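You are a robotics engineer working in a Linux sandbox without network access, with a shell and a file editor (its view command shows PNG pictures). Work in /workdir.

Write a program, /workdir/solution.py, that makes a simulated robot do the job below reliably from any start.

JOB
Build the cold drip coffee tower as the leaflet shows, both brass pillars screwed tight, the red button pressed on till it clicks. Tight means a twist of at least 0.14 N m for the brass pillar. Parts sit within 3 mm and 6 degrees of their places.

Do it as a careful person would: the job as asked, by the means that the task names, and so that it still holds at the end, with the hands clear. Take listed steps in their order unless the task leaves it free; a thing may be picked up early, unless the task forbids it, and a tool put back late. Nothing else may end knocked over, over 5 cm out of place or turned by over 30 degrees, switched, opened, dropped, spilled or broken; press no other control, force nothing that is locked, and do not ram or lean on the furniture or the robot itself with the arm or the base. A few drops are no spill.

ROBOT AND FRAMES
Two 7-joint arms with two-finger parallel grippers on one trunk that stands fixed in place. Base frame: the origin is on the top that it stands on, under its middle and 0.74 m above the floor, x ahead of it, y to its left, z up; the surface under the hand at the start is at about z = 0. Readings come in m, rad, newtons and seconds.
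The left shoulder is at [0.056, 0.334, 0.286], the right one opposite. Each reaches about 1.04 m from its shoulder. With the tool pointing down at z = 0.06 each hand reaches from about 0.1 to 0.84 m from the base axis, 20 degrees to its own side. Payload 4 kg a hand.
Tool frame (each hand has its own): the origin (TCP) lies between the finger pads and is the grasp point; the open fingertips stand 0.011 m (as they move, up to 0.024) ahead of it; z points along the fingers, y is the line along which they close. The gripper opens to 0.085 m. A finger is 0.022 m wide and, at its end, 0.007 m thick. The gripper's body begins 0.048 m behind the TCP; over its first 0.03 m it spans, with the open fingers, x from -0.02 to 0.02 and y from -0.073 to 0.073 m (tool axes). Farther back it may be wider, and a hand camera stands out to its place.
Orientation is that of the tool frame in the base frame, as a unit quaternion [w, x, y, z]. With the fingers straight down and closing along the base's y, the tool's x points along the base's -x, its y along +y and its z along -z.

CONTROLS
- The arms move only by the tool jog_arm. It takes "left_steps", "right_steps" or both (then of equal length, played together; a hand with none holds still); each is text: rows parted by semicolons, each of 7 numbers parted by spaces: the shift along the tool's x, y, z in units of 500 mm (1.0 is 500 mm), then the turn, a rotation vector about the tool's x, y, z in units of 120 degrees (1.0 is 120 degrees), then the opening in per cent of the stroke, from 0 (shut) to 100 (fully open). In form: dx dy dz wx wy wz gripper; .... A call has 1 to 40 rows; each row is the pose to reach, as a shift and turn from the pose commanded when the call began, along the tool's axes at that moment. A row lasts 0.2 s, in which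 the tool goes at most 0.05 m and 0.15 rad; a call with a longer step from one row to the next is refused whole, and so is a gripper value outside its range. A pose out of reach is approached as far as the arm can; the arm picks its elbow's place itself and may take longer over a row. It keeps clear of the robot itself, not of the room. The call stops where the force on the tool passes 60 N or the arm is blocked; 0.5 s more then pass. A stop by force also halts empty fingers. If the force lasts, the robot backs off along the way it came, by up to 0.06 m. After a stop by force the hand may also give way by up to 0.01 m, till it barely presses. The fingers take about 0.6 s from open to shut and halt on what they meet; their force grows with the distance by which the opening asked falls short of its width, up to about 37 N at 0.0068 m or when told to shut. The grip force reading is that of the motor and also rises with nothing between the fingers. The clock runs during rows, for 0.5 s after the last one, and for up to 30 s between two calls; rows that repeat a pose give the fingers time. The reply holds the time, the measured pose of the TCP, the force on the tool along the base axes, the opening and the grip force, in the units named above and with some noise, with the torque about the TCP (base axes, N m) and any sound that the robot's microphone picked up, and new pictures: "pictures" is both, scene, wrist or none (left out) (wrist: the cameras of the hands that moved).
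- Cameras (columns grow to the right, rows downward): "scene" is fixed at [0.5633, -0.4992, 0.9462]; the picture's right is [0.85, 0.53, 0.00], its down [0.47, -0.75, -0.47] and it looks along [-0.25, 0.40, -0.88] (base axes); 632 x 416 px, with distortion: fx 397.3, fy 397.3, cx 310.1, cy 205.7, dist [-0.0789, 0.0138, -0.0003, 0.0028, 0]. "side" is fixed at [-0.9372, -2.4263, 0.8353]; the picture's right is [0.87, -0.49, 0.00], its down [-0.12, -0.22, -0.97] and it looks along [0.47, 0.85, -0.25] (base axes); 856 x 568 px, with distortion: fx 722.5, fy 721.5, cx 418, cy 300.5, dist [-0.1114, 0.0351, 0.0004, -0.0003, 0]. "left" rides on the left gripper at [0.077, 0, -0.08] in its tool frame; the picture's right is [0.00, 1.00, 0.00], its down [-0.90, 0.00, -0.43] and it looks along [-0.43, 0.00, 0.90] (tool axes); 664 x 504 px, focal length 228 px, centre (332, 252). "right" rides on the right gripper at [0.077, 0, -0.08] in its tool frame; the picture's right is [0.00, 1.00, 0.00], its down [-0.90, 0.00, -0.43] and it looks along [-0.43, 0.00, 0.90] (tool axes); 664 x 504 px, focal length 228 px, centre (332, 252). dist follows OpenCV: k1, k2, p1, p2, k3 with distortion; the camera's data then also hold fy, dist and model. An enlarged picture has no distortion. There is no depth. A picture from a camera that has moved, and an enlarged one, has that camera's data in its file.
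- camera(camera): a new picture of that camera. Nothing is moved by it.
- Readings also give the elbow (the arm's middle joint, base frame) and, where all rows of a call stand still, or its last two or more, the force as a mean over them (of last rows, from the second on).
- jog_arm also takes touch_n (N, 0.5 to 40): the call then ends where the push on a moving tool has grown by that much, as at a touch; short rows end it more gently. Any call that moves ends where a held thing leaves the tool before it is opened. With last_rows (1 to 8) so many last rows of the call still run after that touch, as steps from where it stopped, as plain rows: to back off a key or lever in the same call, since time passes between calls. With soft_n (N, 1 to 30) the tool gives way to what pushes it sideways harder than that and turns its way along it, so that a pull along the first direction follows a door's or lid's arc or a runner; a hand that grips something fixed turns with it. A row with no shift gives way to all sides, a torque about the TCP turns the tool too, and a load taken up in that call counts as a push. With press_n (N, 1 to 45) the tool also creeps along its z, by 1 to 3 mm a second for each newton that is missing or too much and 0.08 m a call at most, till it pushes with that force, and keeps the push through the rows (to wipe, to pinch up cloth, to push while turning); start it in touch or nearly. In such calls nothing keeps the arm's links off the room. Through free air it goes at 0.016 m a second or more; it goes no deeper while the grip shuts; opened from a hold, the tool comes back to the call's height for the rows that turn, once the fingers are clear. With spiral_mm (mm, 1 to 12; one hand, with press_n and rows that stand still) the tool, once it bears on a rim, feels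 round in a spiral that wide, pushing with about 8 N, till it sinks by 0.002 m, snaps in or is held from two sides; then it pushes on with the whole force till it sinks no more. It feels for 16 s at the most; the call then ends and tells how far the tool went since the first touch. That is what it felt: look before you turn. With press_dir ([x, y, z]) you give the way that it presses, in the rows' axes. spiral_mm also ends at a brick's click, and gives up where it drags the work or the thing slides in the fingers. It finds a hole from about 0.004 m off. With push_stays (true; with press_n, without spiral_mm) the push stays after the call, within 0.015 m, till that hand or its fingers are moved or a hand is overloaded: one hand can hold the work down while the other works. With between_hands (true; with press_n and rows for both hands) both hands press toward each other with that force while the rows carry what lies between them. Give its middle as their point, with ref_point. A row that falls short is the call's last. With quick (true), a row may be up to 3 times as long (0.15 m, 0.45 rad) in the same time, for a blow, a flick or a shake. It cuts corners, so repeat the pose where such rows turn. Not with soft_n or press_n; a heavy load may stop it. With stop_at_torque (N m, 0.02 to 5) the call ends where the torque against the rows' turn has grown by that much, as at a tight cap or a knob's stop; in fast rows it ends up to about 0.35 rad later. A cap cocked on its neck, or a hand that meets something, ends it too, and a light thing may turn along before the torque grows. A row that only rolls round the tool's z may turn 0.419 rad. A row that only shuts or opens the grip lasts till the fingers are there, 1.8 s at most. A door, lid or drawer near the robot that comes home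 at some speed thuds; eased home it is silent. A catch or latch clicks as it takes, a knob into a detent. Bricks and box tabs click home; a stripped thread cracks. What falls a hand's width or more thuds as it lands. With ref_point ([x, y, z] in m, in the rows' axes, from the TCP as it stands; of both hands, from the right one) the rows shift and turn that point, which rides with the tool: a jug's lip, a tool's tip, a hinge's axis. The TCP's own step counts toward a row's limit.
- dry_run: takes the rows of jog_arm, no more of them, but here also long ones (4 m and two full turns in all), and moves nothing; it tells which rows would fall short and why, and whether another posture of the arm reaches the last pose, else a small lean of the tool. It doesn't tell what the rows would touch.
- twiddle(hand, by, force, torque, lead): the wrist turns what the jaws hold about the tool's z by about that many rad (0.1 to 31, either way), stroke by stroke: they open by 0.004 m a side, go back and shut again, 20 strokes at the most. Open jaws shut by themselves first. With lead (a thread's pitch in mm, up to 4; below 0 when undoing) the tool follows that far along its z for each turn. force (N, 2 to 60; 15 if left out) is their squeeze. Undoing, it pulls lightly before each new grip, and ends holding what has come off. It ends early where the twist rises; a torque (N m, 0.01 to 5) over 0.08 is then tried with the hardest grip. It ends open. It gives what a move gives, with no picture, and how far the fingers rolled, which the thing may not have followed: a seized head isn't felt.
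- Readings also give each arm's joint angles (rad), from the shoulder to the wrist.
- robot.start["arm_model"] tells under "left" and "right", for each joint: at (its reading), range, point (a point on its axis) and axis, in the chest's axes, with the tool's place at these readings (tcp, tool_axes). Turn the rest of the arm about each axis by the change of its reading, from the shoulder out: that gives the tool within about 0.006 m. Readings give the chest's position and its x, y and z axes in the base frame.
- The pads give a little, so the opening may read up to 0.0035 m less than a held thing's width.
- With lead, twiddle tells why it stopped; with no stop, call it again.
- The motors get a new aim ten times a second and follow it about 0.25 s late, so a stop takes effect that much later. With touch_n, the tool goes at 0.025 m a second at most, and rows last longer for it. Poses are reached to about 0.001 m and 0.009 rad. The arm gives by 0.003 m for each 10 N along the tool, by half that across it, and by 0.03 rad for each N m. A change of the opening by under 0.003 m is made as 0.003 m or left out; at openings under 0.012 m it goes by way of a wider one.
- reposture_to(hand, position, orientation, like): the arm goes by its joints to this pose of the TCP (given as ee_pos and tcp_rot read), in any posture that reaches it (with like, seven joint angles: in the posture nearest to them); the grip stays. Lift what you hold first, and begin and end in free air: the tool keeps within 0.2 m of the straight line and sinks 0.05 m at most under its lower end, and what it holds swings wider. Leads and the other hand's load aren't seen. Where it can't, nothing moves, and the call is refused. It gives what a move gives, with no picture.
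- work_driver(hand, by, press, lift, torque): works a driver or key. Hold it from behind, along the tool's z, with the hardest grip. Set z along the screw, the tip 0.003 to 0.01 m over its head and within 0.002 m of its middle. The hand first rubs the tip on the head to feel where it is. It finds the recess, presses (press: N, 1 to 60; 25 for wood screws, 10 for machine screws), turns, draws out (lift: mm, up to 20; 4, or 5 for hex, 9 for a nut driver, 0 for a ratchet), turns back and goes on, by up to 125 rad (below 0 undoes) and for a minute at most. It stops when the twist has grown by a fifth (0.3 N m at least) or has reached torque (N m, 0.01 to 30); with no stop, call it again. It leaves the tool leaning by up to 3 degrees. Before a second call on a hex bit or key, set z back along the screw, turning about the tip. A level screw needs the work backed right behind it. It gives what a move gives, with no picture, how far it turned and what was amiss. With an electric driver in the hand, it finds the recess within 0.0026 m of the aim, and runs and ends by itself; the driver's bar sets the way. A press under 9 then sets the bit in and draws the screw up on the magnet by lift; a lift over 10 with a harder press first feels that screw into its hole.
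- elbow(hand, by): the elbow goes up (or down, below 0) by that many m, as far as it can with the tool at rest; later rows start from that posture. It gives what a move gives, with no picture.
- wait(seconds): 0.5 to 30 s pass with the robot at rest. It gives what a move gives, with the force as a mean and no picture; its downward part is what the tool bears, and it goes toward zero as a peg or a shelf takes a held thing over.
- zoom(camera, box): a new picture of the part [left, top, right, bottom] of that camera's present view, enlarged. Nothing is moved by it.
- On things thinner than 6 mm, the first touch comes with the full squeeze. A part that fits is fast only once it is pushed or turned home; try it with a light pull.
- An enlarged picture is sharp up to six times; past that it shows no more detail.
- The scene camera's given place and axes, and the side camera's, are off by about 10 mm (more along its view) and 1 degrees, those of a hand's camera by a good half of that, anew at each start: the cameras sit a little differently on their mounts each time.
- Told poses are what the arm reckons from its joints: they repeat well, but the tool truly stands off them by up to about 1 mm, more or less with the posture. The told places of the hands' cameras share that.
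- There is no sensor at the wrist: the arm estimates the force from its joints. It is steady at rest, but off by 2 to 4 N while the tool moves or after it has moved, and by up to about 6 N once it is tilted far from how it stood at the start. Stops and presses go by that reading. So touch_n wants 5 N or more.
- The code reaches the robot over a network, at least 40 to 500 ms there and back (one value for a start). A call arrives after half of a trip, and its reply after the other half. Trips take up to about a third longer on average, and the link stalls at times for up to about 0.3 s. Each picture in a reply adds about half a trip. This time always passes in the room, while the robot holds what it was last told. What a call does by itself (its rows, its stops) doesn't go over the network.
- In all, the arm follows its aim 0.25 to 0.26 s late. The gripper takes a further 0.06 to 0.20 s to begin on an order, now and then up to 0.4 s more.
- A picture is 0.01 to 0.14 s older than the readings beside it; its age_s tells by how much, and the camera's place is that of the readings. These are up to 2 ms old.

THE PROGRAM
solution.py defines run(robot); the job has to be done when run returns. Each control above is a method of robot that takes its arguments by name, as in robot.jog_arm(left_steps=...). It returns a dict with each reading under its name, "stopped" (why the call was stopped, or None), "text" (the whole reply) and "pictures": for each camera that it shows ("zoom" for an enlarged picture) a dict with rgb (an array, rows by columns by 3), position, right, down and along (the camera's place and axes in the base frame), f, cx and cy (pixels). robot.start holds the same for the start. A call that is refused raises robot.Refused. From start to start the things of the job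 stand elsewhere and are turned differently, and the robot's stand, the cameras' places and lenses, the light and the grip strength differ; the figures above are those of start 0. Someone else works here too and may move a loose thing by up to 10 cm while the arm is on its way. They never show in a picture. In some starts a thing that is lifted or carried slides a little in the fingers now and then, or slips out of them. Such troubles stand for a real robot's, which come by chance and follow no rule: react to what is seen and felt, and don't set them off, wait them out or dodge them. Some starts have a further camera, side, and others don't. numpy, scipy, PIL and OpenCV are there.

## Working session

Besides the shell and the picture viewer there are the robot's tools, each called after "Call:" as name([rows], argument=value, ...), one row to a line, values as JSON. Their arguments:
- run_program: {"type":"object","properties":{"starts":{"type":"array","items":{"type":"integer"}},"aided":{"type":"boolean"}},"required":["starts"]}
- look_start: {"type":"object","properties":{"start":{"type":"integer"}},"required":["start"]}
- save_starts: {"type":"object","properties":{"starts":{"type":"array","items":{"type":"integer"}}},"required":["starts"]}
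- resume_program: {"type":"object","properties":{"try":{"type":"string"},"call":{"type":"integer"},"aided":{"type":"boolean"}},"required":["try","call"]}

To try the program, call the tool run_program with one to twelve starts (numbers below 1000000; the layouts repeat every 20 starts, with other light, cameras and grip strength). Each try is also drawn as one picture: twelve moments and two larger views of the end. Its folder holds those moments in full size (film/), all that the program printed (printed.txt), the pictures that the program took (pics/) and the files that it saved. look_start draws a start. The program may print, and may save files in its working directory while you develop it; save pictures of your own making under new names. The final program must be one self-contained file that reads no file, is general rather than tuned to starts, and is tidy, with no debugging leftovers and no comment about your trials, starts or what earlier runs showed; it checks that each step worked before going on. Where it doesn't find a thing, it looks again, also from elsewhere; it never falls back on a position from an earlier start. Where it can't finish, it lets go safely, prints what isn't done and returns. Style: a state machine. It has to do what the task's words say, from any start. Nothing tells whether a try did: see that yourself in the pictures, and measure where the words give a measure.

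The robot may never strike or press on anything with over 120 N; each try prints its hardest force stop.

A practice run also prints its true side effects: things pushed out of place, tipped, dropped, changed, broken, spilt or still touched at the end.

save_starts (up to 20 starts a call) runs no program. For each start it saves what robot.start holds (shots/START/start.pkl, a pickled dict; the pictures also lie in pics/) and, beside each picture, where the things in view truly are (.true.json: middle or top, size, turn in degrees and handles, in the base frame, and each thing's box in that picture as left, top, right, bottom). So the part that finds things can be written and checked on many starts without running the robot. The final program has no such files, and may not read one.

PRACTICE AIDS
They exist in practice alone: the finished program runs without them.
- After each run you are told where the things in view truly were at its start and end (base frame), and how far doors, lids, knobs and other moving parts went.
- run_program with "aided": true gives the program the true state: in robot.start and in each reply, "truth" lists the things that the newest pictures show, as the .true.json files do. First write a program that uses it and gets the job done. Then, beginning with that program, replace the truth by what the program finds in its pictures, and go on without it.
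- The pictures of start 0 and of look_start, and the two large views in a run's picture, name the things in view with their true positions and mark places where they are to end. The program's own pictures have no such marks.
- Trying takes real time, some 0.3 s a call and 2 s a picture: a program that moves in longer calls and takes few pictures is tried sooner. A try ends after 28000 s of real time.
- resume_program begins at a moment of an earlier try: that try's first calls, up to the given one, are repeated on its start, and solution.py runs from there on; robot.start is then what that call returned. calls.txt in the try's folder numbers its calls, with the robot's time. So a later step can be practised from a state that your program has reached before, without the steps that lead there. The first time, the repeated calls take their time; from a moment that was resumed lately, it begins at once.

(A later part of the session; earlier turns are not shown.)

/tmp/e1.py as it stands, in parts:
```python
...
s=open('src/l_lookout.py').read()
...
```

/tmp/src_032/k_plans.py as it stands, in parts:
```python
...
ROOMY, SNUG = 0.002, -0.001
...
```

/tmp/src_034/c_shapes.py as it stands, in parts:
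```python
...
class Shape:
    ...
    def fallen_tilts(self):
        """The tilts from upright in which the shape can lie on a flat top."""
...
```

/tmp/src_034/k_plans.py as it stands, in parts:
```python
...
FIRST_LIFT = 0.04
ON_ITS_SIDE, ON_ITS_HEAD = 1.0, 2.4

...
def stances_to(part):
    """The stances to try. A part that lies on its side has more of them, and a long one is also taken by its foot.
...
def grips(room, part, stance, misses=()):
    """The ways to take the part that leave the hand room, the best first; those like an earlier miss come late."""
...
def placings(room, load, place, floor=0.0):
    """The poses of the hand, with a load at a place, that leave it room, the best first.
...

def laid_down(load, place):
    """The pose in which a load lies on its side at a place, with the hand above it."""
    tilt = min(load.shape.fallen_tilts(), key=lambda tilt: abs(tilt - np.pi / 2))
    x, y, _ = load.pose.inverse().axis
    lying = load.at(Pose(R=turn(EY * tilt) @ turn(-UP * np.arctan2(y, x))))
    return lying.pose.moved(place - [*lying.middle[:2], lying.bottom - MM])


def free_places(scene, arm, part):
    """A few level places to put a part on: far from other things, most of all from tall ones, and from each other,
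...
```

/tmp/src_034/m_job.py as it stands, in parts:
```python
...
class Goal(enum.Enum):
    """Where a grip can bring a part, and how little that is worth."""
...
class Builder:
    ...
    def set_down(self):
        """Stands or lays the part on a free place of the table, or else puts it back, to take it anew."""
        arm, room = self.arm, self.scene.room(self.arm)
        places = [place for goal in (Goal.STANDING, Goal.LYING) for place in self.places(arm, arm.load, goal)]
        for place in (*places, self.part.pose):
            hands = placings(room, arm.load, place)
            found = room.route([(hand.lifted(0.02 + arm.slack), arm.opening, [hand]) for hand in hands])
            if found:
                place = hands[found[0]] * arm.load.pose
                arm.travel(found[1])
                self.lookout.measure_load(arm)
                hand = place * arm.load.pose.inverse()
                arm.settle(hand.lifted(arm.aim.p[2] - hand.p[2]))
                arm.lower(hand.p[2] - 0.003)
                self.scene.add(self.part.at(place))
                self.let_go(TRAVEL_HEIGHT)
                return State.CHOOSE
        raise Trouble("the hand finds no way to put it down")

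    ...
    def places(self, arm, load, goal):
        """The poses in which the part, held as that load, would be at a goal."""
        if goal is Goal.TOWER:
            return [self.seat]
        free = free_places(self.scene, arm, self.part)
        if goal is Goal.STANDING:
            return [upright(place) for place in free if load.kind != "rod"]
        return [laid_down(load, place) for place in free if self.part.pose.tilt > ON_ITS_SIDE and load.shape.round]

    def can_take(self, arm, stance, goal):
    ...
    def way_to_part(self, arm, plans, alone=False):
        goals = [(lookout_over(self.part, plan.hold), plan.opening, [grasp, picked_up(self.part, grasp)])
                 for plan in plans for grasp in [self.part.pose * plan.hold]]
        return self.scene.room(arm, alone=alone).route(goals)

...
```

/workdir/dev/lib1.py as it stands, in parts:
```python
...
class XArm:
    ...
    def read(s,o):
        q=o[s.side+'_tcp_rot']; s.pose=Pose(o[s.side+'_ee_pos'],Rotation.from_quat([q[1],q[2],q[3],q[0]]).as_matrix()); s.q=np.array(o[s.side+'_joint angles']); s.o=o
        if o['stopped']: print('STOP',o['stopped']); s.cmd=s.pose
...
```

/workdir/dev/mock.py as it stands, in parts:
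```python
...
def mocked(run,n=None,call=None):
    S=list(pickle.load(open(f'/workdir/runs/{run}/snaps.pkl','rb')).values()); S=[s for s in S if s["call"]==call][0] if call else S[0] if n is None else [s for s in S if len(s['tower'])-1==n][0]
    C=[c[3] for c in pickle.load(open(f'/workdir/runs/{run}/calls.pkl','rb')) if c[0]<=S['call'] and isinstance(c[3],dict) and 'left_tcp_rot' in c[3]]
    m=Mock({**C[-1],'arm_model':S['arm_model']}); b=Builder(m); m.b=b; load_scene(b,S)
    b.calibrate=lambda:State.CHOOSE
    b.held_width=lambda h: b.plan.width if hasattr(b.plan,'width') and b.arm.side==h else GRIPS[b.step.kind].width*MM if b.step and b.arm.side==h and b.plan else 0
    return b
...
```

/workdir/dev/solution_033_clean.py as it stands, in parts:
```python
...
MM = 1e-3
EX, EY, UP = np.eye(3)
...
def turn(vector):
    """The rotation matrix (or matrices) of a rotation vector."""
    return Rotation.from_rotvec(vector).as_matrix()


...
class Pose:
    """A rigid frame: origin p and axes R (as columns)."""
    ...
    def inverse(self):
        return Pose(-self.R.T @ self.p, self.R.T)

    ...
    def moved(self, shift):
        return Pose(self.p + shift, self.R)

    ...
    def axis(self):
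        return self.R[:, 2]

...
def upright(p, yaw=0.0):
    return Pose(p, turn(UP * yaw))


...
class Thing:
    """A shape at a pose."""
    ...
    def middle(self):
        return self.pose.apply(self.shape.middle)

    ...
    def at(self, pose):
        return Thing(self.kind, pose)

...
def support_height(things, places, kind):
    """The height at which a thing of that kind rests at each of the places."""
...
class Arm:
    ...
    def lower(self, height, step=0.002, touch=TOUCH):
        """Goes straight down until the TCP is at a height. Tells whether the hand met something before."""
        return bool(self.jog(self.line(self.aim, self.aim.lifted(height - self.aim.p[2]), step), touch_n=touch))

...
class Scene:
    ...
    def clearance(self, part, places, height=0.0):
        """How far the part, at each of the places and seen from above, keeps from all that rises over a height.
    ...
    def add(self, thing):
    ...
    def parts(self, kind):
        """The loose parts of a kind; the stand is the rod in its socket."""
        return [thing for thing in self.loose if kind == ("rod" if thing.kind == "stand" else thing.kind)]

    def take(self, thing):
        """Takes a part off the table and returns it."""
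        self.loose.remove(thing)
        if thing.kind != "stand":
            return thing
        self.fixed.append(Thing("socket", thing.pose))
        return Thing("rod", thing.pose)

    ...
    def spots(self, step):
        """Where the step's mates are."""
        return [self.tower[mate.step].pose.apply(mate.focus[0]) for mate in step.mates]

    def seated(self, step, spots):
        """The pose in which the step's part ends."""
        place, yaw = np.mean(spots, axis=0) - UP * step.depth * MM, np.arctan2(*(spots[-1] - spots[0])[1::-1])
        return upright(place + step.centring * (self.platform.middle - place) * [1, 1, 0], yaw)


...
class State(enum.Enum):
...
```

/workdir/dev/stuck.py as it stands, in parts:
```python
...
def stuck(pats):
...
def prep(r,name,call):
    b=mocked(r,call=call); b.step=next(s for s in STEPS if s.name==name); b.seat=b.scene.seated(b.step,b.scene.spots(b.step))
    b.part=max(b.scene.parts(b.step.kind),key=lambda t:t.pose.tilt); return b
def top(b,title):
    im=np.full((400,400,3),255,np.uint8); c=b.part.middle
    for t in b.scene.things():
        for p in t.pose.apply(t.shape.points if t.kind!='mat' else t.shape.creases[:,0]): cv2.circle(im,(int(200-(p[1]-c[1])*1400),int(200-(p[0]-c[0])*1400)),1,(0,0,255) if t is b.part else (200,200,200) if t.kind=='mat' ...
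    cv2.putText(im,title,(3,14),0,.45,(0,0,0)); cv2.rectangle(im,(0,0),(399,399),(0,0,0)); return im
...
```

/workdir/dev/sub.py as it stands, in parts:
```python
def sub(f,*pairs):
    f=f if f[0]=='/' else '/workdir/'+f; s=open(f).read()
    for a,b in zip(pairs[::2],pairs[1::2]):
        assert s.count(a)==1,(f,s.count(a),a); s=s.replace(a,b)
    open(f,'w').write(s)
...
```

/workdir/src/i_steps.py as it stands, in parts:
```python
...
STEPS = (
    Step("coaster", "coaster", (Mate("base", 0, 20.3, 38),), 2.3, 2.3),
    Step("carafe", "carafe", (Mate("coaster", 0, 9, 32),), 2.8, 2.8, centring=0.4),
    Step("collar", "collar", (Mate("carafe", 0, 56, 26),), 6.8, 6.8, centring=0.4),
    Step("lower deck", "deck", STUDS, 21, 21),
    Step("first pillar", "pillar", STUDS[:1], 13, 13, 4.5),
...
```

```bash
cd /workdir; cat runs/02[79]_start*/printed.txt runs/03[0234]_start*/printed.txt | grep -v "is built" | sed 's/first \|second \|upper \|lower //' | sort | uniq -c | sort -rn | head -40; for s in 121 122; do echo == $s; sed -n '/DROP filter/,/OUTCOME filter/p' runs/031_start$s/log.txt | cut -c1-170 | head -36; done
```

```text
     10 button, insert: it stays 5 mm above its place
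      4 finial, approach: neither hand can get at it
      4 filter, search: it is nowhere to be seen
      3 finial, set_down: the hand finds no way to put it down
      3 finial, pick: it doesn't show from just before the fingers
      3 deck, pick: the deck slipped out of the fingers
      3 collar, pick: it doesn't show from just before the fingers
      3 button, search: it is nowhere to be seen
      3 Not done: button
      2 tank, carry: the tank slipped out of the fingers
      2 finial, pick: the finial slipped out of the fingers
      2 filter, carry: the filter slipped out of the fingers
      2 deck, carry: the deck slipped out of the fingers
      2 button, pick: it doesn't show from just before the fingers
      1 tank, pick: the tank slipped out of the fingers
      1 tank, pick: it doesn't show from just before the fingers
      1 pillar, pick: the pillar slipped out of the fingers
      1 pillar, carry: the pillar slipped out of the fingers
      1 finial, verify: it isn't firmly in its place yet
      1 finial, carry: the finial slipped out of the fingers
      1 filter, pick: it doesn't show from just before the fingers
      1 collar, pick: the fingers closed to 41 mm, not on it
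      1 coaster, align: the coaster slipped out of the fingers
      1 carafe, pick: the carafe slipped out of the fingers
      1 carafe, pick: it doesn't show from just before the fingers
      1 carafe, approach: the right arm stopped: it fell short
      1 button, verify: it isn't firmly in its place yet
      1 button, insert: it stays 6 mm above its place
      1 Not done: finial, second finial, seat, rod, tank, lid, button
      1 Not done: filter, spreader, deck, first finial, second finial, seat, rod, tank, lid, button
== 121
  DROP filter #302 carry row 1 at [ 282.2 -235.9  190.1]
  !! Slip the filter slipped out of the fingers
recover filter right #302 t740.5 real1703 cpu132 mb301
search filter right #304 t742.6 real1706 cpu132 mb301
  TRUTH [((324, -267, 20), 106, 69.0)]
  fit#309 find_anew filter[ 283.9 -234.1    7.8] lean[0. 0.] d[ 1.7  1.8 -0.3] tool-d[1.7 1.8 0.3] ev[0.01, 0.01]
  search filter 0.43 filter[ 305.8 -257.8   24.4] lean[ 49. -25.] [11s]
  near 0.46 filter[ 305.8 -257.9   24.6] lean[ 49.1 -24.8]
== approach filter right #310 t747.3 real1743 cpu144 mb301
  !! Trouble neither hand can get at it
recover filter right #310 t747.3 real1760 cpu160 mb301
== approach filter right #312 t776.6 real1780 cpu160 mb301
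  !! Trouble neither hand can get at it
recover filter right #312 t776.6 real1801 cpu177 mb301
== approach filter right #314 t795.0 real1820 cpu177 mb301
  !! Trouble neither hand can get at it
recover filter right #314 t795.0 real1837 cpu192 mb301
== approach filter right #316 t812.2 real1854 cpu192 mb301
  !! Trouble neither hand can get at it
OUTCOME filter FAILED [((324, -267, 20), 106, 69.0)]
== 122
  DROP filter #334 carry row 4 at [ 233.8 -101.6  226.4]
  !! Slip the filter slipped out of the fingers
recover filter right #334 t850.4 real1933 cpu163 mb300
search filter right #336 t852.1 real1936 cpu163 mb300
  TRUTH [((313, -164, 20), 106, -120.0)]
  fit#342 find_anew filter[ 294.6 -184.9    7.9] lean[0. 0.] d[-0.6  2.5 -0.2] tool-d[2.5 0.8 0.2] ev[-0.03, 0.01]
  search filter 0.39 filter[ 293.1 -157.7   25.8] lean[ 52.  -17.8] [13s]
  near 0.46 filter[ 293.2 -157.5   25.9] lean[ 51.8 -18.5]
== approach filter right #343 t858.0 real1977 cpu174 mb300
  plan left yaw 152 open 36 q [-1.28 -0.72 -2.45  1.64  0.09  0.73 -0.96]
locate filter left #346 t903.4 real2043 cpu189 mb300
  fit#348 refind filter[ 293.  -157.5   25.8] lean[ 51.8 -18.5] d[-0.2  0.  -0. ] tool-d[-0.1  0.1 -0.1] ev[0.58]
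  near 0.46 filter[ 293.2 -156.6   25.6] lean[ 51.3 -20.2]
  fit#348 refind filter[ 330.1 -170.    13.4] lean[-51.8  18.5] d[-2.6  1.7 -0. ] tool-d[-2.7 -0.5 -1.4] ev[0.18]
pick filter left #348 t903.4 real2047 cpu190 mb300
  fit#350 measure_part filter[ 292.5 -157.5   25.7] lean[ 51.9 -18.7] d[-0.5 -0.1 -0.1] tool-d[-0.4  0.3 -0.1] ev[0.59]
  #352 t908.5 jog_arm {'touch_n': 12} p[ 323.4 -171.6   39.7] F[0.5, -1.2, -0.9] w35.7 g0.0 
  grip 12.0
carry filter left #354 t911.1 real2059 cpu190 mb300
  load#355 filter[ 269.3 -154.6   65.9] lean[ 51.8 -18.7] tool-d[-0.  0.  0.] -0.1:[0.31] -2.8:[0.3]
  yaw 153 q [-1.4  -0.85 -2.49  1.68  0.03  0.53 -0.92] grip 12.0
set_down filter left #355 t911.1 real2061 cpu190 mb300
  load#357 filter[ 218.8 -159.8   71.1] lean[ 42.4 -35.4] tool-d[0. 0. 0.] -0.3:[0.35] -2.2:[0.32]
  #359 t921.4 jog_arm {'touch_n': 7.0} p[ 244.9 -182.1   39.8] F[0.9, 1.2, 3.6] w12.0 g30.8 
== approach filter left #361 t924.2 real2083 cpu191 mb300
  plan right yaw 140 open 36 q [ 0.11  0.24 -0.11  2.22 -0.26  0.87 -0.74]
locate filter right #363 t943.0 real2110 cpu197 mb300
  TRUTH [((232, -179, 19), 106, -142.0)]
  fit#365 refind filter[ 217.4 -163.9   25.2] lean[ 42.3 -35.5] d[-1.4 -3.9 -0.2] tool-d[ 1.4  3.9 -0.2] ev[0.2]
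  near 0.51 filter[ 213.9 -168.8   25. ] lean[ 47.7 -28.2]
  near 0.51 filter[ 213.9 -168.8   25. ] lean[ 47.7 -28.2]
  fit#365 refind filter[ 248.8 -189.5   14.1] lean[-47.7  28.2] d[-1.7  1.   0.2] tool-d[-1.9  0.4  0.3] ev[0.15]
== approach filter right #365 t943.0 real2114 cpu198 mb300
  plan right yaw 149 open 36 q [ 0.35  0.36 -0.1   2.03 -0.08  1.03 -0.9 ]
locate filter right #366 t951.6 real2130 cpu204 mb300
  fit#368 refind filter[ 214.3 -168.9   25.4] lean[ 47.8 -28.1] d[ 0.4 -0.1 -0.1] tool-d[ 0.4 -0.1 -0.1] ev[0.56]
```

```bash
cd /workdir; grep -l "filter, search" runs/02[79]_start*/printed.txt runs/03[0234]_start*/printed.txt; d=$(dirname $(grep -l "filter, search" runs/02[79]_start*/printed.txt runs/03[0234]_start*/printed.txt | head -1)); grep -B8 -A22 "Slip the filter" $d/log.txt | cut -c1-200; echo; for f in runs/02[79]_start*/log.txt runs/03[024]_start*/log.txt; do grep -B1 "!! Slip" $f | grep "#" | cut -c1-220 | sed "s/^/${f:5:12} /"; done; cat dev/stuck.py
```

```text
runs/030_start109/printed.txt
  fit#222 refind filter[ 395.5 -184.2   52. ] lean[ 0. -0.] d[ 0.4  2.1 -0. ] tool-d[ 0.8 -2.   0. ] ev[0.05]
pick filter right #222 t590.4 real1537 cpu118 mb303
  fit#224 measure_part filter[ 395.  -186.2    8. ] lean[0. 0.] d[-0.1  0.   0. ] tool-d[-0.1 -0.  -0. ] ev[0.71]
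  #226 t595.7 jog_arm {'touch_n': 12} p[ 394.6 -185.8   67.1] F[0.3, 0.6, 1.2] w36.0 g0.1 
  grip 11.5
carry filter right #228 t598.4 real1551 cpu118 mb303
  load#229 filter[ 395.1 -186.1   47.9] lean[-0.  0.] tool-d[-0.  0.  0.] -0.1:[0.63] -1.2:[0.61]
  #230 t602.0 jog_arm {} p[302.3 -35.2 266.9] F[1.4, 0.5, -1.0] w4.5 g0.1 stopped in row 10 (right hand): the held thing left the tool; the commanded pose is now the measured one GRIPDIP 20.0->0.1
  !! Slip the filter slipped out of the fingers
recover filter right #230 t602.0 real1558 cpu118 mb303
search filter right #232 t604.5 real1561 cpu118 mb303
  fit#238 find_anew filter[ 396.2 -185.4    8.1] lean[0. 0.] d[1.2 0.9 0. ] tool-d[-1.   1.1 -0. ] ev[0.0, 0.02]
  search filter 0.24 filter[297.5 -44.6  18.9] lean[-31.1  45.4] [6s]
  near 0.27 filter[297.4 -44.7  19.1] lean[-30.9  45.5]
  search filter 0.16 filter[435.  162.4  43.9] lean[-2.2 -2. ] [6s]
  near 0.06 filter[462.7 180.8  18.4] lean[-52.8 -16.4]
  search filter 0.08 filter[467.7 -87.1   5.2] lean[-0.2  2.9] [6s]
  search filter 0.20 filter[296.3 -44.1  23.4] lean[-31.9  45.3] [3s]
  near 0.21 filter[296.2 -44.1  24.4] lean[-31.5  45.5]
  search filter 0.05 filter[300.3  17.3  36.5] lean[-44.9 -32. ] [3s]
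  search filter 0.25 filter[352.5 112.6 127.6] lean[29.  46.8] [3s]
  near 0.15 filter[353.8 115.2 125.1] lean[17.5 52.4]
  search filter 0.00  [2s]
  #255 t671.6 elbow {'hand': 'right', 'by': 0.043655456990301156} p[ 504.2 -414.6  341. ] F[1.0, 0.5, -0.2] w85.3 g0.2 
  search filter 0.16 filter[ 392.5 -265.3   -0.3] lean[-1.1 -1.4] [25s]
  near 0.14 filter[ 389.1 -273.8    6. ] lean[ 0.3 -0.2]
  search filter 0.14 filter[312.2 -73.2  22. ] lean[  7.8 -55.2] [22s]
  !! Trouble it is nowhere to be seen
recover filter right #266 t708.2 real1786 cpu196 mb303
search filter right #268 t733.0 real1812 cpu196 mb303
  #271 t740.0 elbow {'hand': 'right', 'by': 0.028564089407297155} p[434.1 -18.2 309.3] F[1.0, 0.7, 0.3] w85.3 g0.1 

029_start101   #326 t752.0 jog_arm {} p[346.1 -62.7 246.6] F[2.1, -0.6, 0.1] w8.8 g0.0 heard: thud | stopped in row 5 (right hand): the held thing left the tool; the commanded pose is now the measured one GRIPDIP 16.8->0.0
029_start102   #432 t893.4 jog_arm {} p[ 120.5 -219.9   86.8] F[0.8, 1.2, 0.9] w50.0 g0.0 stopped in row 1 (left hand): the held thing left the tool; the commanded pose is now the measured one
029_start106   #290 t662.7 jog_arm {} p[414.  419.6  82.1] F[0.5, -0.4, 0.1] w52.1 g0.1 stopped in row 1 (left hand): the held thing left the tool; the commanded pose is now the measured one
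029_start112   #293 t610.5 jog_arm {} p[417.2 220.8 194.4] F[-1.8, 2.0, 0.4] w48.7 g0.1 heard: thud | stopped in row 9 (left hand): the held thing left the tool; the commanded pose is now the measured one GRIPDIP 40.5->0.1
030_start109   #230 t602.0 jog_arm {} p[302.3 -35.2 266.9] F[1.4, 0.5, -1.0] w4.5 g0.1 stopped in row 10 (right hand): the held thing left the tool; the commanded pose is now the measured one GRIPDIP 20.0->0.1
030_start114   #176 t418.2 jog_arm {} p[457.9 252.4 102.1] F[0.5, 1.3, 0.2] w9.2 g0.2 stopped in row 3 (left hand): the held thing left the tool; the commanded pose is now the measured one GRIPDIP 27.5->0.2
030_start114   #436 t917.1 jog_arm {} p[ 186.6 -168.3  167.9] F[-0.5, -1.1, 0.4] w50.5 g0.1 stopped in row 4 (right hand): the held thing left the tool; the commanded pose is now the measured one GRIPDIP 33.8->0.1
030_start116   #46 t91.8 jog_arm {'touch_n': 7.0} p[296.6  64.3 161.8] F[1.9, -0.1, -0.1] w49.7 g0.2 stopped in row 4 (left hand): the held thing left the tool; the commanded pose is now the measured one GRIPDIP 31.9->0.2
030_start119   #66 t155.1 jog_arm {} p[ 371.8 -101.1   84.5] F[3.4, -0.9, 1.4] w47.7 g0.0 stopped in row 3 (right hand): the held thing left the tool; the commanded pose is now the measured one GRIPDIP 35.9->0.0
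032_start134   #293 t724.5 jog_arm {} p[459.3 372.6  72.7] F[2.2, -1.0, -3.0] w49.7 g0.1 stopped in row 3 (left hand): the held thing left the tool; the commanded pose is now the measured one GRIPDIP 40.2->0.1
032_start134   #451 t981.9 jog_arm {} p[ 186.8 -168.5   78.2] F[-1.2, -2.2, 3.2] w49.7 g0.7 stopped in row 3 (right hand): the held thing left the tool; the commanded pose is now the measured one GRIPDIP 39.7->0.7
032_start138   #346 t858.7 jog_arm {} p[538.2 390.1  67.2] F[-1.5, -0.9, -1.7] w9.2 g0.1 stopped in row 3 (left hand): the held thing left the tool; the commanded pose is now the measured one GRIPDIP 23.8->0.1
034_start156   #361 t753.5 jog_arm {} p[394.4 250.1  75.2] F[0.1, 0.6, 0.3] w9.5 g0.1 stopped in row 3 (left hand): the held thing left the tool; the commanded pose is now the measured one GRIPDIP 24.2->0.1
034_start159   #177 t366.0 jog_arm {} p[319.4 187.7 264.2] F[0.9, -1.6, 1.8] w10.0 g0.0 heard: thud | stopped in row 9 (left hand): the held thing left the tool; the commanded pose is now the measured one GRIPDIP 29.0->0.0
034_start159   #259 t617.2 jog_arm {} p[ 419.1 -192.6  118. ] F[0.5, -0.6, -1.7] w3.6 g0.1 stopped in row 1 (right hand): the held thing left the tool; the commanded pose is now the measured one
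"""replays the 'neither hand' cases in the mock"""
exec(open('/workdir/dev/mock.py').read())
import re; VERBOSE=0
def stuck(pats):
    for d in sorted(sum((glob.glob(f'/workdir/runs/{p}') for p in pats),[])):
        L=open(d+'/log.txt').read().split('\n'); done=set(); S=pickle.load(open(d+'/snaps.pkl','rb'))
        for i,l in enumerate(L):
            if 'neither hand' in l:
                m=next(m for m in (re.match(r'== approach (.*) (left|right) #(\d+)',x) for x in L[i::-1]) if m)
                if m[1] in done: continue
                done.add(m[1]); ks=[k for k in S if k>=int(m[3])]
                if ks: yield os.path.basename(d),m[1],min(ks)
def prep(r,name,call):
    b=mocked(r,call=call); b.step=next(s for s in STEPS if s.name==name); b.seat=b.scene.seated(b.step,b.scene.spots(b.step))
    b.part=max(b.scene.parts(b.step.kind),key=lambda t:t.pose.tilt); return b
def top(b,title):
    im=np.full((400,400,3),255,np.uint8); c=b.part.middle
    for t in b.scene.things():
        for p in t.pose.apply(t.shape.points if t.kind!='mat' else t.shape.creases[:,0]): cv2.circle(im,(int(200-(p[1]-c[1])*1400),int(200-(p[0]-c[0])*1400)),1,(0,0,255) if t is b.part else (200,200,200) if t.kind=='mat' else (int(min(255,p[2]*1500)),100,0),-1)
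    cv2.putText(im,title,(3,14),0,.45,(0,0,0)); cv2.rectangle(im,(0,0),(399,399),(0,0,0)); return im
if __name__=='__main__':
    ims=[]
    for r,name,call in stuck(sys.argv[1:]):
        b=prep(r,name,call); t0=time.time(); im=top(b,f'{r} {name} {b.part.middle.round(2)}')
        try: o=b.approach(); o=f'{b.arm.side} lean {np.degrees(b.plan.stance.lean):.0f}'
        except Trouble as e: o=str(e)
        print(r,name,call,b.part.middle.round(3),'tilt %.0f bottom %.1f'%(np.degrees(b.part.pose.tilt),b.part.bottom*1e3),o,'%.0fs'%(time.time()-t0)); cv2.putText(im,o,(3,390),0,.45,(0,0,0)); ims.append(im)
    sheet(ims,4)sed: -e expression #1, char 18: unknown option to 's'
sed: -e expression #1, char 18: unknown option to 's'
sed: -e expression #1, char 18: unknown option to 's'
sed: -e expression #1, char 18: unknown option to 's'
sed: -e expression #1, char 18: unknown option to 's'
sed: -e expression #1, char 18: unknown option to 's'
sed: -e expression #1, char 18: unknown option to 's'
sed: -e expression #1, char 18: unknown option to 's'
sed: -e expression #1, char 18: unknown option to 's'
```

```bash
cd /workdir; cat dev/mock.py; cat dev/resume.py; cat src/h_room.py; timeout 280 python3 dev/stuck.py 031_start121 031_start122 031_start128 2>&1 | tail
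```

```text
"""kinematic mock: planning only"""
exec(open('/workdir/dev/common.py').read())
def _q(R): x,y,z,w=Rotation.from_matrix(R).as_quat(); return [w,x,y,z]
class Mock:
    class Refused(Exception): pass
    def __init__(s,start):
        s.start=start; chest=Pose(start['chest position'],np.transpose(start['chest axes']))
        s.ch={h:Chain(start['arm_model'][h],chest) for h in('left','right')}; s.q={h:np.array(start[h+'_joint angles']) for h in s.ch}; s.w={h:start[h+'_grip_width'] for h in s.ch}
        s.P={h:Pose(start[h+'_ee_pos'],Rotation.from_quat(np.roll(start[h+'_tcp_rot'],-1)).as_matrix()) for h in s.ch}; s.rows=0; s.b=None
    def reply(s,text='',stopped=None):
        o=dict(text=text,stopped=stopped)
        for h in s.ch: o.update({h+'_ee_pos':s.P[h].p,h+'_tcp_rot':_q(s.P[h].R),h+'_joint angles':s.q[h],h+'_grip_width':s.w[h],h+'_wrist_force':[0,0,0]})
        return o
    def jog_arm(s,**k):
        h='left' if 'left_steps' in k else 'right'; R=np.array([r.split() for r in k[h+'_steps'].split(';')],float); s.rows+=len(R)
        assert len(R)<=40; d=np.diff(np.vstack([np.zeros(7),R]),axis=0); assert norm(d[:,:3]).max()*.5<=.0501,'long row'
        P=[s.P[h]*Pose(r[:3]*.5,turn(r[3:6]*np.radians(120))) for r in R]
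        assert max(norm(turn_vector(a.R.T@b.R)) for a,b in zip([s.P[h]]+P,P))<=.1501,'long turn'
        Q=s.ch[h].follow(s.q[h],P)
        if Q is None or s.ch[h].margin(Q).min()<0: print('   MOCK: cannot follow',h,None if Q is None else Q[np.argmin(s.ch[h].margin(Q))]); return s.reply(stopped='mock')
        s.q[h],s.P[h]=Q[-1],P[-1]; w=R[-1,6]/100*FULL_OPENING; b=s.b
        s.w[h]=max(w,b.held_width(h))
        return {**s.reply(),'heard':'snap'}
    def twiddle(s,hand,**k): s.w[hand]=.028; return s.reply('twist torque',stopped='the twist at the wrist rose to the torque asked for')
    def elbow(s,hand,by):
        Q=s.ch[hand].rising(s.q[hand]); z=s.ch[hand].forward(Q)[0][:,3,2]; s.q[hand]=Q[np.argmin(abs(z-z[0]-by))]; s.elbows=getattr(s,'elbows',0)+1; return s.reply()
def load_scene(b,S):
    T=lambda k,p,R:Thing(k,Pose(p,R)); s=b.scene; s.fixed=[T(*t) for t in S['fixed']]; s.loose=[T(*t) for t in S['loose']]; s.tower={k:T(*t) for k,t in S['tower'].items()}; s.low,s.high=np.array(S['low']),np.array(S['high']); [s.rest(t) for t in s.loose]
def mocked(run,n=None,call=None):
    S=list(pickle.load(open(f'/workdir/runs/{run}/snaps.pkl','rb')).values()); S=[s for s in S if s["call"]==call][0] if call else S[0] if n is None else [s for s in S if len(s['tower'])-1==n][0]
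    C=[c[3] for c in pickle.load(open(f'/workdir/runs/{run}/calls.pkl','rb')) if c[0]<=S['call'] and isinstance(c[3],dict) and 'left_tcp_rot' in c[3]]
    m=Mock({**C[-1],'arm_model':S['arm_model']}); b=Builder(m); m.b=b; load_scene(b,S)
    b.calibrate=lambda:State.CHOOSE
    b.held_width=lambda h: b.plan.width if hasattr(b.plan,'width') and b.arm.side==h else GRIPS[b.step.kind].width*MM if b.step and b.arm.side==h and b.plan else 0
    return b
Arm.look=lambda *a,**k:None
Arm.lower=lambda s,height,step=.002,touch=7:bool(s.go(s.aim.lifted(height+(.004 if step==.002 else 0)-s.aim.p[2])))
fit=lambda t,*a,**k:t
evidence=lambda *a,**k:1
Lookout.recheck=lambda *a:False
Lookout.track_tower=lambda *a:False
Lookout.measure_load=lambda *a,**k:None
Lookout.measure_mate=lambda s,arm,m:s.scene.tower[m.step].pose.apply(m.focus[0])
Lookout.inspect=lambda s,arm,p,w:(p,1)
Lookout.measure_part=lambda *a:True

def _logged(name):
    g=getattr(Builder,name)
    def f(b):
        t0=time.process_time(); o=g(b); dt=time.process_time()-t0
        if name in('approach','carry','set_down','recover','search') and globals().get('VERBOSE',1):
            print(f'  {name} {b.step.name} {b.arm.side} yaw {np.degrees(Pose(R=shortest_turn(b.arm.pose.axis,-UP)@b.arm.pose.R@POINTING_DOWN).yaw):.0f} lean {np.degrees(np.pi-b.arm.pose.tilt):.0f} -> {o.name} [{dt:.1f}s]')
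        return o
    setattr(Builder,name,f)
for _s in State:
    if _s is not State.DONE: _logged(_s.name.lower())
Lookout.refit_tower=lambda s,*a:(s.scene.platform,1)
"""resume.py RUN NBUILT [STOP_AFTER] : builds a solution that resumes when NBUILT steps were done"""
import sys,pickle,subprocess,numpy as np
d=sys.argv[1]; S=pickle.load(open(f'/workdir/runs/{d}/snaps.pkl','rb')); n=int(sys.argv[2])
s=[v for v in S.values() if len(v['tower'])-1==n][0]
if 'arm_model' not in s: s['arm_model']={h:{k:np.array(v).tolist() for k,v in m.items()} for h,m in pickle.load(open(f'/workdir/runs/{d}/calls.pkl','rb'))[0][3]['arm_model'].items()}
open('/tmp/snap.py','w').write(f'SNAP={s!r}\nCALL0={s["call"]}\n'+(f'STOP_AFTER={sys.argv[3]}\n' if len(sys.argv)>3 else ''))
subprocess.run(['python3','/workdir/dev/build.py','/tmp/snap.py','/workdir/dev/tail_log.py']); print('resume',d,'call',s['call'])


# ------------------------------------------------------------------ planning

TRAVEL_HEIGHT = 0.13
TRAVEL_GAP, ROOMY, SNUG = 0.015, 0.002, -0.001
JOINT_MARGIN = 0.04
SHOULDER_BERTH = 0.119
HUBS = (0.38, 0.2), (0.45, 0.0), (0.47, 0.33)


class Way(NamedTuple):
    """Rows that the arm can follow, with the pose and the posture in which they leave it."""
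    rows: list
    pose: Pose
    posture: np.ndarray


def backward(pose):
    """The shift along the fingers that takes the hand one unit higher."""
    return pose.axis / min(pose.axis[2], -0.5)


class Room:
    """All that one arm has to keep clear of, and the ways between it."""

    def __init__(self, arm, things, walls, alone=False):
        self.arm, self.things, self.walls = arm, things, walls
        other = arm.other
        hand = other.pose.apply([(0, -0.035, -0.01), (0, 0.035, -0.01), (0, -0.04, -0.06), (0, 0.04, -0.06),
                                 (0.06, 0, -0.11), (0.03, 0, -0.16), (0, 0, -0.11), (0, 0, -0.21), (0, 0, -0.26)])
        self.balls = np.concatenate([TRUNK, other.column, *([] if alone else [link_balls(other.joints), hand])])
        solid = [thing.points for thing in things if thing.kind != "mat"]
        balls = np.concatenate([self.balls, arm.column])
        self.points = np.concatenate([balls, *solid])
        self.radii = LINK_RADIUS * (np.arange(len(self.points)) < len(balls))
        self.tree, self.ball_tree = cKDTree(np.concatenate([[(0, 0, -1)], *solid])), cKDTree(self.balls)
        self._departures = {}

    def gap(self, pose, opening, load=None, floor=-1.0):
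        """How far the hand at a pose keeps from all above the floor, but for the table and the mats.

        A load counts too, with the room that it would take if it slid down in the fingers.
        """
        middles, halves = hand_boxes(opening)
        points = pose.local(self.points)
        near = np.all(np.abs(points - (0.025, 0, -0.14)) < (0.11, 0.12, 0.25) + self.radii[:, None], axis=1)
        near &= self.points[:, 2] + self.radii > floor
        beyond = np.abs(points[near].T[:, None] - middles.T[:, :, None]) - halves.T[:, :, None]
        beyond[0, -2:], beyond[1, -2:] = norm(points[near, :2]) - halves[-2:, :1], -1
        gaps = (np.sqrt(np.sum(np.maximum(beyond, 0) ** 2, axis=0)) + np.minimum(beyond.max(axis=0), 0)).min(axis=0)
        core = pose.apply([HAND_CAMERA.p, *np.outer([-0.05, -0.1, -0.15], UP)])
        berth = norm(core[:, None] - self.arm.other.column[-3:]).min() - SHOULDER_BERTH
        gap = (gaps - self.radii[near]).min(initial=min(0.03, berth))
        for slide in (0, self.arm.slack) if load else ():
            points = (pose * load.pose).lifted(-slide).local(self.points) - load.shape.middle
            gap = min(gap, (np.maximum(load.shape.outside(points), np.abs(points[:, 2]) - load.shape.middle[2])
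                            - self.radii).min())
        return min(gap, (self.walls - hand_corners(pose, opening)[:, :2]).min())

    def headroom(self, pose, opening):
        """How far the hand at a pose keeps above the table and the mats."""
        corners = hand_corners(pose, opening)
        return (corners[:, 2] - support_height(self.things, corners, "hand")).min()

    def links_free(self, postures):
        """Whether the arm's links keep clear of all, for each of the postures."""
        links = link_balls(self.arm.chain.forward(postures)[0])[:, 2:]
        gaps = [self.tree.query(links, distance_upper_bound=0.1)[0], (self.walls - links[..., :2]).min(axis=2),
                links[..., 2], self.ball_tree.query(links)[0] - LINK_RADIUS]
        return np.min(gaps, axis=(0, 2)) > LINK_RADIUS + 0.025

    def raise_elbow(self):
        """Brings the elbow, which drifts as the arm works, back up as far as there is room."""
        arm = self.arm
        postures = arm.chain.rising(arm.posture)
        free = self.links_free(postures)
        heights = arm.chain.forward(postures)[0][np.cumsum(~free & (np.cumsum(free) > 0)) == 0, 3, 2]
        if heights[-1] > heights[0] + 0.012:
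            arm.command(arm.robot.elbow, hand=arm.side, by=float(heights[-1] - heights[0]))

    def reaches(self, pose):
        postures = self.arm.chain.postures(pose)
        return len(postures) and self.links_free(postures).any()

    def extend(self, way, end, opening=None, least=TRAVEL_GAP):
        """The way, led on straight to a pose; None unless the arm has room for that.

        With an opening, the hand too has to keep the least gap, or the one that it sets out with.
        """
        if way is None or norm(end.p - way.pose.p) + norm(end.R - way.pose.R).sum() < 1e-6:
            return way
        chain, leg = self.arm.chain, self.arm.line(way.pose, end, 0.04, way.posture)
        postures = chain.follow(way.posture, leg)
        if postures is None or chain.margin(postures).min() < min(JOINT_MARGIN, chain.margin(way.posture) - 0.005):
            return None
        if not self.links_free(postures)[2 * (not way.rows):].all():
            return None
        if opening is not None:
            least = min(least, self.least_gap(way.pose, opening))
            if any(self.gap(pose, opening, self.arm.load) <= least for pose in leg):
                return None
        return Way([*way.rows, *way.rows[-1:], *leg], end, postures[-1])

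    def least_gap(self, pose, opening):
        """The gap to keep near a pose: the usual one, or what the pose itself leaves."""
        return min(TRAVEL_GAP, self.gap(pose, opening, self.arm.load) - MM)

    def travel_height(self, pose):
        """The height at which the hand, turned as at a pose, and its load pass over all loose things."""
        load = self.arm.load
        return TRAVEL_HEIGHT + max(0.025, pose.p[2] - load.at(pose * load.pose).bottom if load else 0)

    def departures(self, opening, detour):
        """The ways up from where the hand is, the lowest first; with a detour, they lead on to an open place."""
        if (opening, detour) not in self._departures:
            arm, start = self.arm, self.arm.aim
            here, low = Way([], start, arm.posture), self.travel_height(start)
            if detour:
                hubs = [Pose(x * EX + y * arm.outward + UP * z, start.R) for z in (low + 0.04, low + 0.16) for x, y in HUBS]
                firsts = [*self.departures(opening, False), here]
                ways = [next(filter(None, (self.extend(way, hub, opening) for way in firsts)), None) for hub in hubs]
            else:
                rises = dict.fromkeys(max(0, height - start.p[2]) for height in (*np.arange(low, 0.46, 0.05), low - 0.025))
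                ways = [self.extend(here, start.lifted(rise), opening)
                        or self.extend(here, start.moved(backward(start) * rise), opening, ROOMY) for rise in rises]
            self._departures[opening, detour] = [way for way in ways if way and self.gap(way.pose, opening, arm.load) > MM]
        return self._departures[opening, detour]

    def route(self, goals):
        """The first of the goals to which a way is free, by its number, and the rows that lead there; or None.

        A goal is a pose, the hand's opening on the way, and the poses to which the arm has to go on from there.
        """
        goals = [(i, *goal) for i, goal in enumerate(goals)]
        for first, detour in itertools.product(range(0, len(goals), 6), (False, True)):
            for i, goal, opening, onward in goals[first:first + 6]:
                least = self.least_gap(goal, opening)
                for way in self.departures(opening, detour):
                    if detour:
                        way = self.extend(way, Pose(way.pose.p, goal.R), opening)
                    height = way and max(way.pose.p[2] * (not detour or way.pose.p[2] > 0.25), self.travel_height(goal))
                    for pose in (goal.lifted(max(0, height - goal.p[2])), goal) if way else ():
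                        way = self.extend(way, pose, opening, least)
                    if functools.reduce(self.extend, onward, way):
                        return i, way.rows or [goal]
        return None
031_start121 filter 312 [ 0.325 -0.267  0.02 ] tilt 106 bottom 8.0 neither hand can get at it 12s
031_start122 filter 427 [ 0.232 -0.25   0.02 ] tilt 106 bottom 8.0 neither hand can get at it 13s
031_start122 rod 626 [0.223 0.335 0.008] tilt 98 bottom -0.9 neither hand can get at it 10s
031_start128 rod 538 [ 0.177 -0.051  0.004] tilt 89 bottom 0.0 neither hand can get at it 121s
```

```bash
cd /workdir; grep -n "fallen_tilts" -A22 src/c_shapes.py | head -60; python3 - <<'E'
exec(open('dev/sub.py').read())
sub('src/k_plans.py',
'''def laid_down(load, place):
    """The pose in which a load lies on its side at a place, with the hand above it."""
    tilt = min(load.shape.fallen_tilts(), key=lambda tilt: abs(tilt - np.pi / 2))
    x, y, _ = load.pose.inverse().axis
    lying = load.at(Pose(R=turn(EY * tilt) @ turn(-UP * np.arctan2(y, x))))
    return lying.pose.moved(place - [*lying.middle[:2], lying.bottom - MM])
''','''def tipped(load, place, tilt):
    """The pose in which a load is at a place, tilted so that the hand comes more above it."""
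    x, y, _ = load.pose.inverse().axis
    leaning = load.at(Pose(R=turn(EY * tilt) @ turn(-UP * np.arctan2(y, x))))
    return leaning.pose.moved(place - [*leaning.middle[:2], leaning.bottom - MM])
''')
sub('src/m_job.py',
'''        """The poses in which the part, held as that load, would be at a goal."""
''','''        """The poses in which the part, held as that load, would be at a goal.

        A fallen filter need only be set on the edge of its disc: it tips upright from there.
        """
''',
'''        free = free_places(self.scene, arm, self.part)
        if goal is Goal.STANDING:
            return [upright(place) for place in free if load.kind != "rod"]
        return [laid_down(load, place) for place in free if self.part.pose.tilt > ON_ITS_SIDE and load.shape.round]
''','''        free, fallen = free_places(self.scene, arm, self.part), self.part.pose.tilt > ON_ITS_SIDE and load.shape.round
        if goal is Goal.STANDING:
            return [tipped(load, place, SELF_RIGHTING) if fallen and load.kind == "filter" else upright(place)
                    for place in free if load.kind != "rod"]
        lying = min(load.shape.fallen_tilts(), key=lambda tilt: abs(tilt - np.pi / 2)) if fallen else None
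        return [tipped(load, place, lying) for place in free if fallen]
''',
'self.scene.add(self.part.at(place))','self.scene.add(self.part.at(place if place.tilt > ON_ITS_SIDE else upright(place.p)))')
sub('src/k_plans.py','ON_ITS_SIDE, ON_ITS_HEAD = 1.0, 2.4','SELF_RIGHTING, ON_ITS_SIDE, ON_ITS_HEAD = 0.6, 1.0, 2.4')
E
cat > /tmp/t_lie.py <<'E'
import sys; _A=sys.argv[1:]
exec(open('/workdir/dev/stuck.py').read().split("if __name__")[0])
b=prep('031_start121','filter',312); part=b.part
print(part.pose.p,part.pose.axis)
for arm in b.arms:
    room=b.scene.room(arm,part,alone=True)
    for st in stances_to(part):
        if st.gap!=ROOMY: continue
        P=grips(room,part,st)
        if P:
            load=Thing('filter',P[0].hold.inverse())
            print(arm.side,round(np.degrees(st.lean)),len(P),[[len(placings(room,load,p)) for p in b.places(arm,load,g)[:3]] for g in Goal],bool(b.way_to_part(arm,P,alone=True)))
cv2.imwrite('/tmp/g.png',top(b,'x'))
E
OMP_NUM_THREADS=1 python3 /tmp/t_lie.py
```

```text
211:    def fallen_tilts(self):
212-        """The tilts from upright in which the shape can lie on a flat top."""
213-        if not self.round:
214-            return []
215-        outline = self.bodies[0].outline
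216-        corners = np.vstack([outline, outline * [-1, 1]]) - [0, self.faces[:, 0, 2].mean()]
217-        corners = corners[ConvexHull(corners).vertices]
218-        tilts = []
219-        for a, b in zip(corners, np.roll(corners, -1, axis=0)):
220-            along = unit(b - a)
221-            if along[1] > -1e-6 and along[0] < 0.999 and norm(b - a) > 0.007 and a @ along < 0.002 > -b @ along:
222-                tilts.append(abs(np.arctan2(along[1], along[0])))
223-        return tilts
[ 0.306 -0.258  0.026] [ 0.857 -0.433 -0.281]
```

View /tmp/g.png

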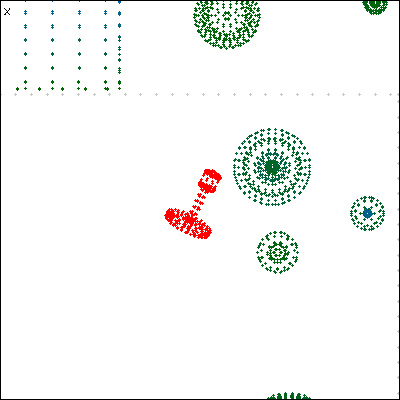

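```bash
cd /workdir; cat > /tmp/t_lie.py <<'E'
import sys; _A=sys.argv[1:]
exec(open('/workdir/dev/stuck.py').read().split("if __name__")[0])
import multiprocessing as mp
kind=_A[0]; NB=[s.name for s in STEPS].index(kind)
def one(n):
    g=np.random.default_rng(n); b=mocked(f'034_start{151+n%10}',NB); s=b.scene
    b.step=STEPS[NB]; b.seat=s.seated(b.step,s.spots(b.step)); old=s.parts(kind)[0]; part=s.take(old)
    tilt=min(part.shape.fallen_tilts(),key=lambda t:abs(t-np.pi/2))
    while 1:
        p=old.middle+g.uniform(0,.7)*(b.seat.p-old.middle)+np.r_[g.normal(0,.04,2),0]; p[2]=support_height(s.fixed,p[None],'part')[0]
        if s.clearance(part,p[None])[0]>0: break
    part.pose=Pose(R=turn(UP*g.uniform(0,6.3))@turn(EY*tilt)); part.pose=part.pose.moved(p-[*part.middle[:2],part.bottom]); s.loose.append(part); b.part=part
    out=f'{n} at {p.round(2)} az {np.degrees(np.arctan2(part.pose.axis[1],part.pose.axis[0])):.0f} cl {s.clearance(part,p[None])[0]*1e3:.0f}: '; t0=time.process_time()
    try:
        st=State.APPROACH
        for i in range(24):
            nx=getattr(b,st.name.lower())()
            if st is State.APPROACH: out+=f'{b.arm.side} lean {np.degrees(b.plan.stance.lean):.0f}, '
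            if st is State.SET_DOWN: out+=f'down tilt {np.degrees(s.loose[-1].pose.tilt):.0f}, '
            st=nx
            if kind in s.tower: out+='OK'; break
    except Trouble as e: out+=str(e)
    return out+f' [{time.process_time()-t0:.0f}s]'
with mp.Pool(2) as P:
    for o in P.imap(one,range(int(_A[1]),int(_A[2]))): print(o,flush=True)
E
OMP_NUM_THREADS=1 timeout 500 python3 /tmp/t_lie.py filter 0 12
```

```text
0 at [ 0.33 -0.03  0.  ] az 6 cl 42: right lean -90, down tilt 0, right lean 0, OK [12s]
1 at [ 0.39 -0.14  0.01] az 119 cl 41: right lean -108, down tilt 0, right lean 0, OK [10s]
2 at [ 0.41 -0.08  0.01] az 68 cl 9: right lean -90, down tilt 0, right lean 0, OK [6s]
3 at [ 0.4  -0.18  0.01] az 155 cl 17: right lean -90, down tilt 0, right lean 0, down tilt 0, right lean -8, down tilt 0, right lean -17,  [25s]
4 at [ 0.33 -0.17  0.01] az -71 cl 17: right lean -90, down tilt 0, right lean 0, OK [5s]
5 at [ 0.42 -0.13  0.01] az 147 cl 74: right lean -90, down tilt 0, right lean 0, OK [7s]
6 at [ 0.42 -0.2   0.01] az 135 cl 43: right lean -90, down tilt 0, right lean 0, OK [6s]
7 at [ 0.36 -0.19  0.01] az 2 cl 46: right lean -90, down tilt 0, right lean 0, OK [5s]
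8 at [ 0.33 -0.19  0.01] az -75 cl 34: right lean -108, down tilt 0, right lean 0, OK [6s]
9 at [ 0.35 -0.12  0.01] az -79 cl 77: right lean -90, down tilt 0, right lean 0, OK [5s]
10 at [ 0.28 -0.03  0.  ] az 54 cl 44: right lean -108, down tilt 0, right lean 0, OK [18s]
11 at [ 0.37 -0.18  0.01] az 25 cl 51: right lean -90, down tilt 0, right lean 0, OK [6s]
```

```bash
cd /workdir; sed -i 's/range(24)/range(60)/; s/out+=f.{b.arm.side} lean {np.degrees(b.plan.stance.lean):.0f}, ./out+=f"{b.arm.side} lean {np.degrees(b.plan.stance.lean):.0f} at {b.part.middle.round(2)} q{b.arm.posture.round(1)*(len(_A)>3)}, "/' /tmp/t_lie.py; OMP_NUM_THREADS=1 timeout 200 python3 /tmp/t_lie.py filter 3 4 v; sed -i 's/ q{b.arm.posture.round(1)\*(len(_A)>3)}//' /tmp/t_lie.py;  OMP_NUM_THREADS=1 timeout 370 python3 /tmp/t_lie.py rod 0 10
```

```text
3 at [ 0.4  -0.18  0.01] az 155 cl 17: right lean -90 at [ 0.4  -0.18  0.02] q[ 0.2  0.3 -0.7  2.2  0.7  0.8  1.3], down tilt 0, right lean 0 at [ 0.61 -0.35  0.02] q[ 0.2  0.7  0.3  1.4  2.9 -1.1 -2.4], down tilt 0, right lean -8 at [ 0.62 -0.35  0.02] q[-0.   0.7  0.1  1.4  2.9 -1.  -1.8], down tilt 0, right lean -17 at [ 0.62 -0.35  0.02] q[-0.3  0.8 -0.1  1.2  2.9 -1.2 -1.2], OK [24s]
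0 at [ 0.35 -0.12  0.01] az 6 cl 99: right lean -90 at [ 0.35 -0.12  0.01], OK [3s]
1 at [ 0.41 -0.19  0.01] az -18 cl 32: right lean -90 at [ 0.41 -0.19  0.01], OK [2s]
2 at [ 0.29 -0.15  0.01] az -131 cl 19: right lean -90 at [ 0.29 -0.15  0.01], down tilt 90, right lean -90 at [ 0.5  -0.35  0.  ], down tilt 90, right lean -90 at [ 0.52 -0.35  0.  ], down tilt 90, right lean -90 at [ 0.53 -0.37  0.  ], down tilt 90, right lean -90 at [ 0.56 -0.41  0.  ], down tilt 90, right lean -90 at [ 0.56 -0.42  0.  ], down tilt 90, right lean -90 at [ 0.57 -0.42  0.  ], down tilt 90, right lean -90 at [ 0.57 -0.41  0.  ], down tilt 90, right lean -90 at [ 0.57 -0.41  0.  ], down tilt 90, right lean -90 at [ 0.57 -0.41  0.  ], down tilt 90,  [46s]
3 at [ 0.34 -0.17  0.01] az 173 cl 32: right lean -90 at [ 0.34 -0.17  0.01], OK [2s]
4 at [ 0.37 -0.13  0.01] az -164 cl 4: right lean -90 at [ 0.37 -0.13  0.01], down tilt 90, right lean -90 at [ 0.33 -0.35  0.  ], down tilt 90, right lean -90 at [ 0.36 -0.35  0.  ], down tilt 90, right lean -90 at [ 0.38 -0.38  0.  ], down tilt 90, right lean -90 at [ 0.38 -0.4   0.  ], down tilt 90, right lean -90 at [ 0.37 -0.42  0.  ], down tilt 90, right lean -90 at [ 0.36 -0.43  0.  ], down tilt 90, right lean -90 at [ 0.34 -0.43  0.  ], down tilt 90, right lean -90 at [ 0.33 -0.43  0.  ], down tilt 90, right lean -90 at [ 0.32 -0.43  0.  ], down tilt 90,  [35s]
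5 at [ 0.35 -0.19  0.01] az 1 cl 32: right lean -90 at [ 0.35 -0.19  0.01], down tilt 90, right lean -90 at [ 0.34 -0.18  0.01], down tilt 90, right lean -90 at [ 0.34 -0.18  0.01], down tilt 90, right lean -90 at [ 0.34 -0.18  0.01], down tilt 90, right lean -90 at [ 0.34 -0.18  0.01], down tilt 90, right lean -90 at [ 0.34 -0.18  0.01], down tilt 90, right lean -90 at [ 0.34 -0.18  0.01], down tilt 90, left lean -90 at [ 0.34 -0.18  0.01], down tilt 90, right lean -90 at [ 0.34 -0.17  0.01], down tilt 90, left lean -90 at [ 0.33 -0.16  0.01], down tilt 90,  [58s]
6 at [ 0.33 -0.24  0.01] az -117 cl 12: left lean -90 at [ 0.33 -0.24  0.01], the left arm stopped: mock [2s]
7 at [ 0.38 -0.17  0.01] az 81 cl 44: left lean -90 at [ 0.38 -0.17  0.01], OK [8s]
8 at [ 0.41 -0.18  0.01] az 173 cl 39: right lean -90 at [ 0.41 -0.18  0.01], OK [3s]
9 at [ 0.35 -0.16  0.01] az -79 cl 60: right lean -90 at [ 0.35 -0.16  0.01], down tilt 90, right lean -90 at [ 0.3  -0.22  0.01], down tilt 90, right lean -90 at [ 0.3  -0.22  0.01], down tilt 90, right lean -90 at [ 0.3  -0.22  0.01], down tilt 90, right lean -90 at [ 0.3  -0.22  0.01], down tilt 90, right lean -90 at [ 0.3  -0.22  0.01], down tilt 90, right lean -90 at [ 0.3  -0.22  0.01], down tilt 90, left lean -90 at [ 0.3  -0.22  0.01], down tilt 90, right lean -90 at [ 0.31 -0.22  0.01], down tilt 90, left lean -90 at [ 0.3  -0.22  0.01], down tilt 90,  [56s]
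   MOCK: cannot follow left None
```

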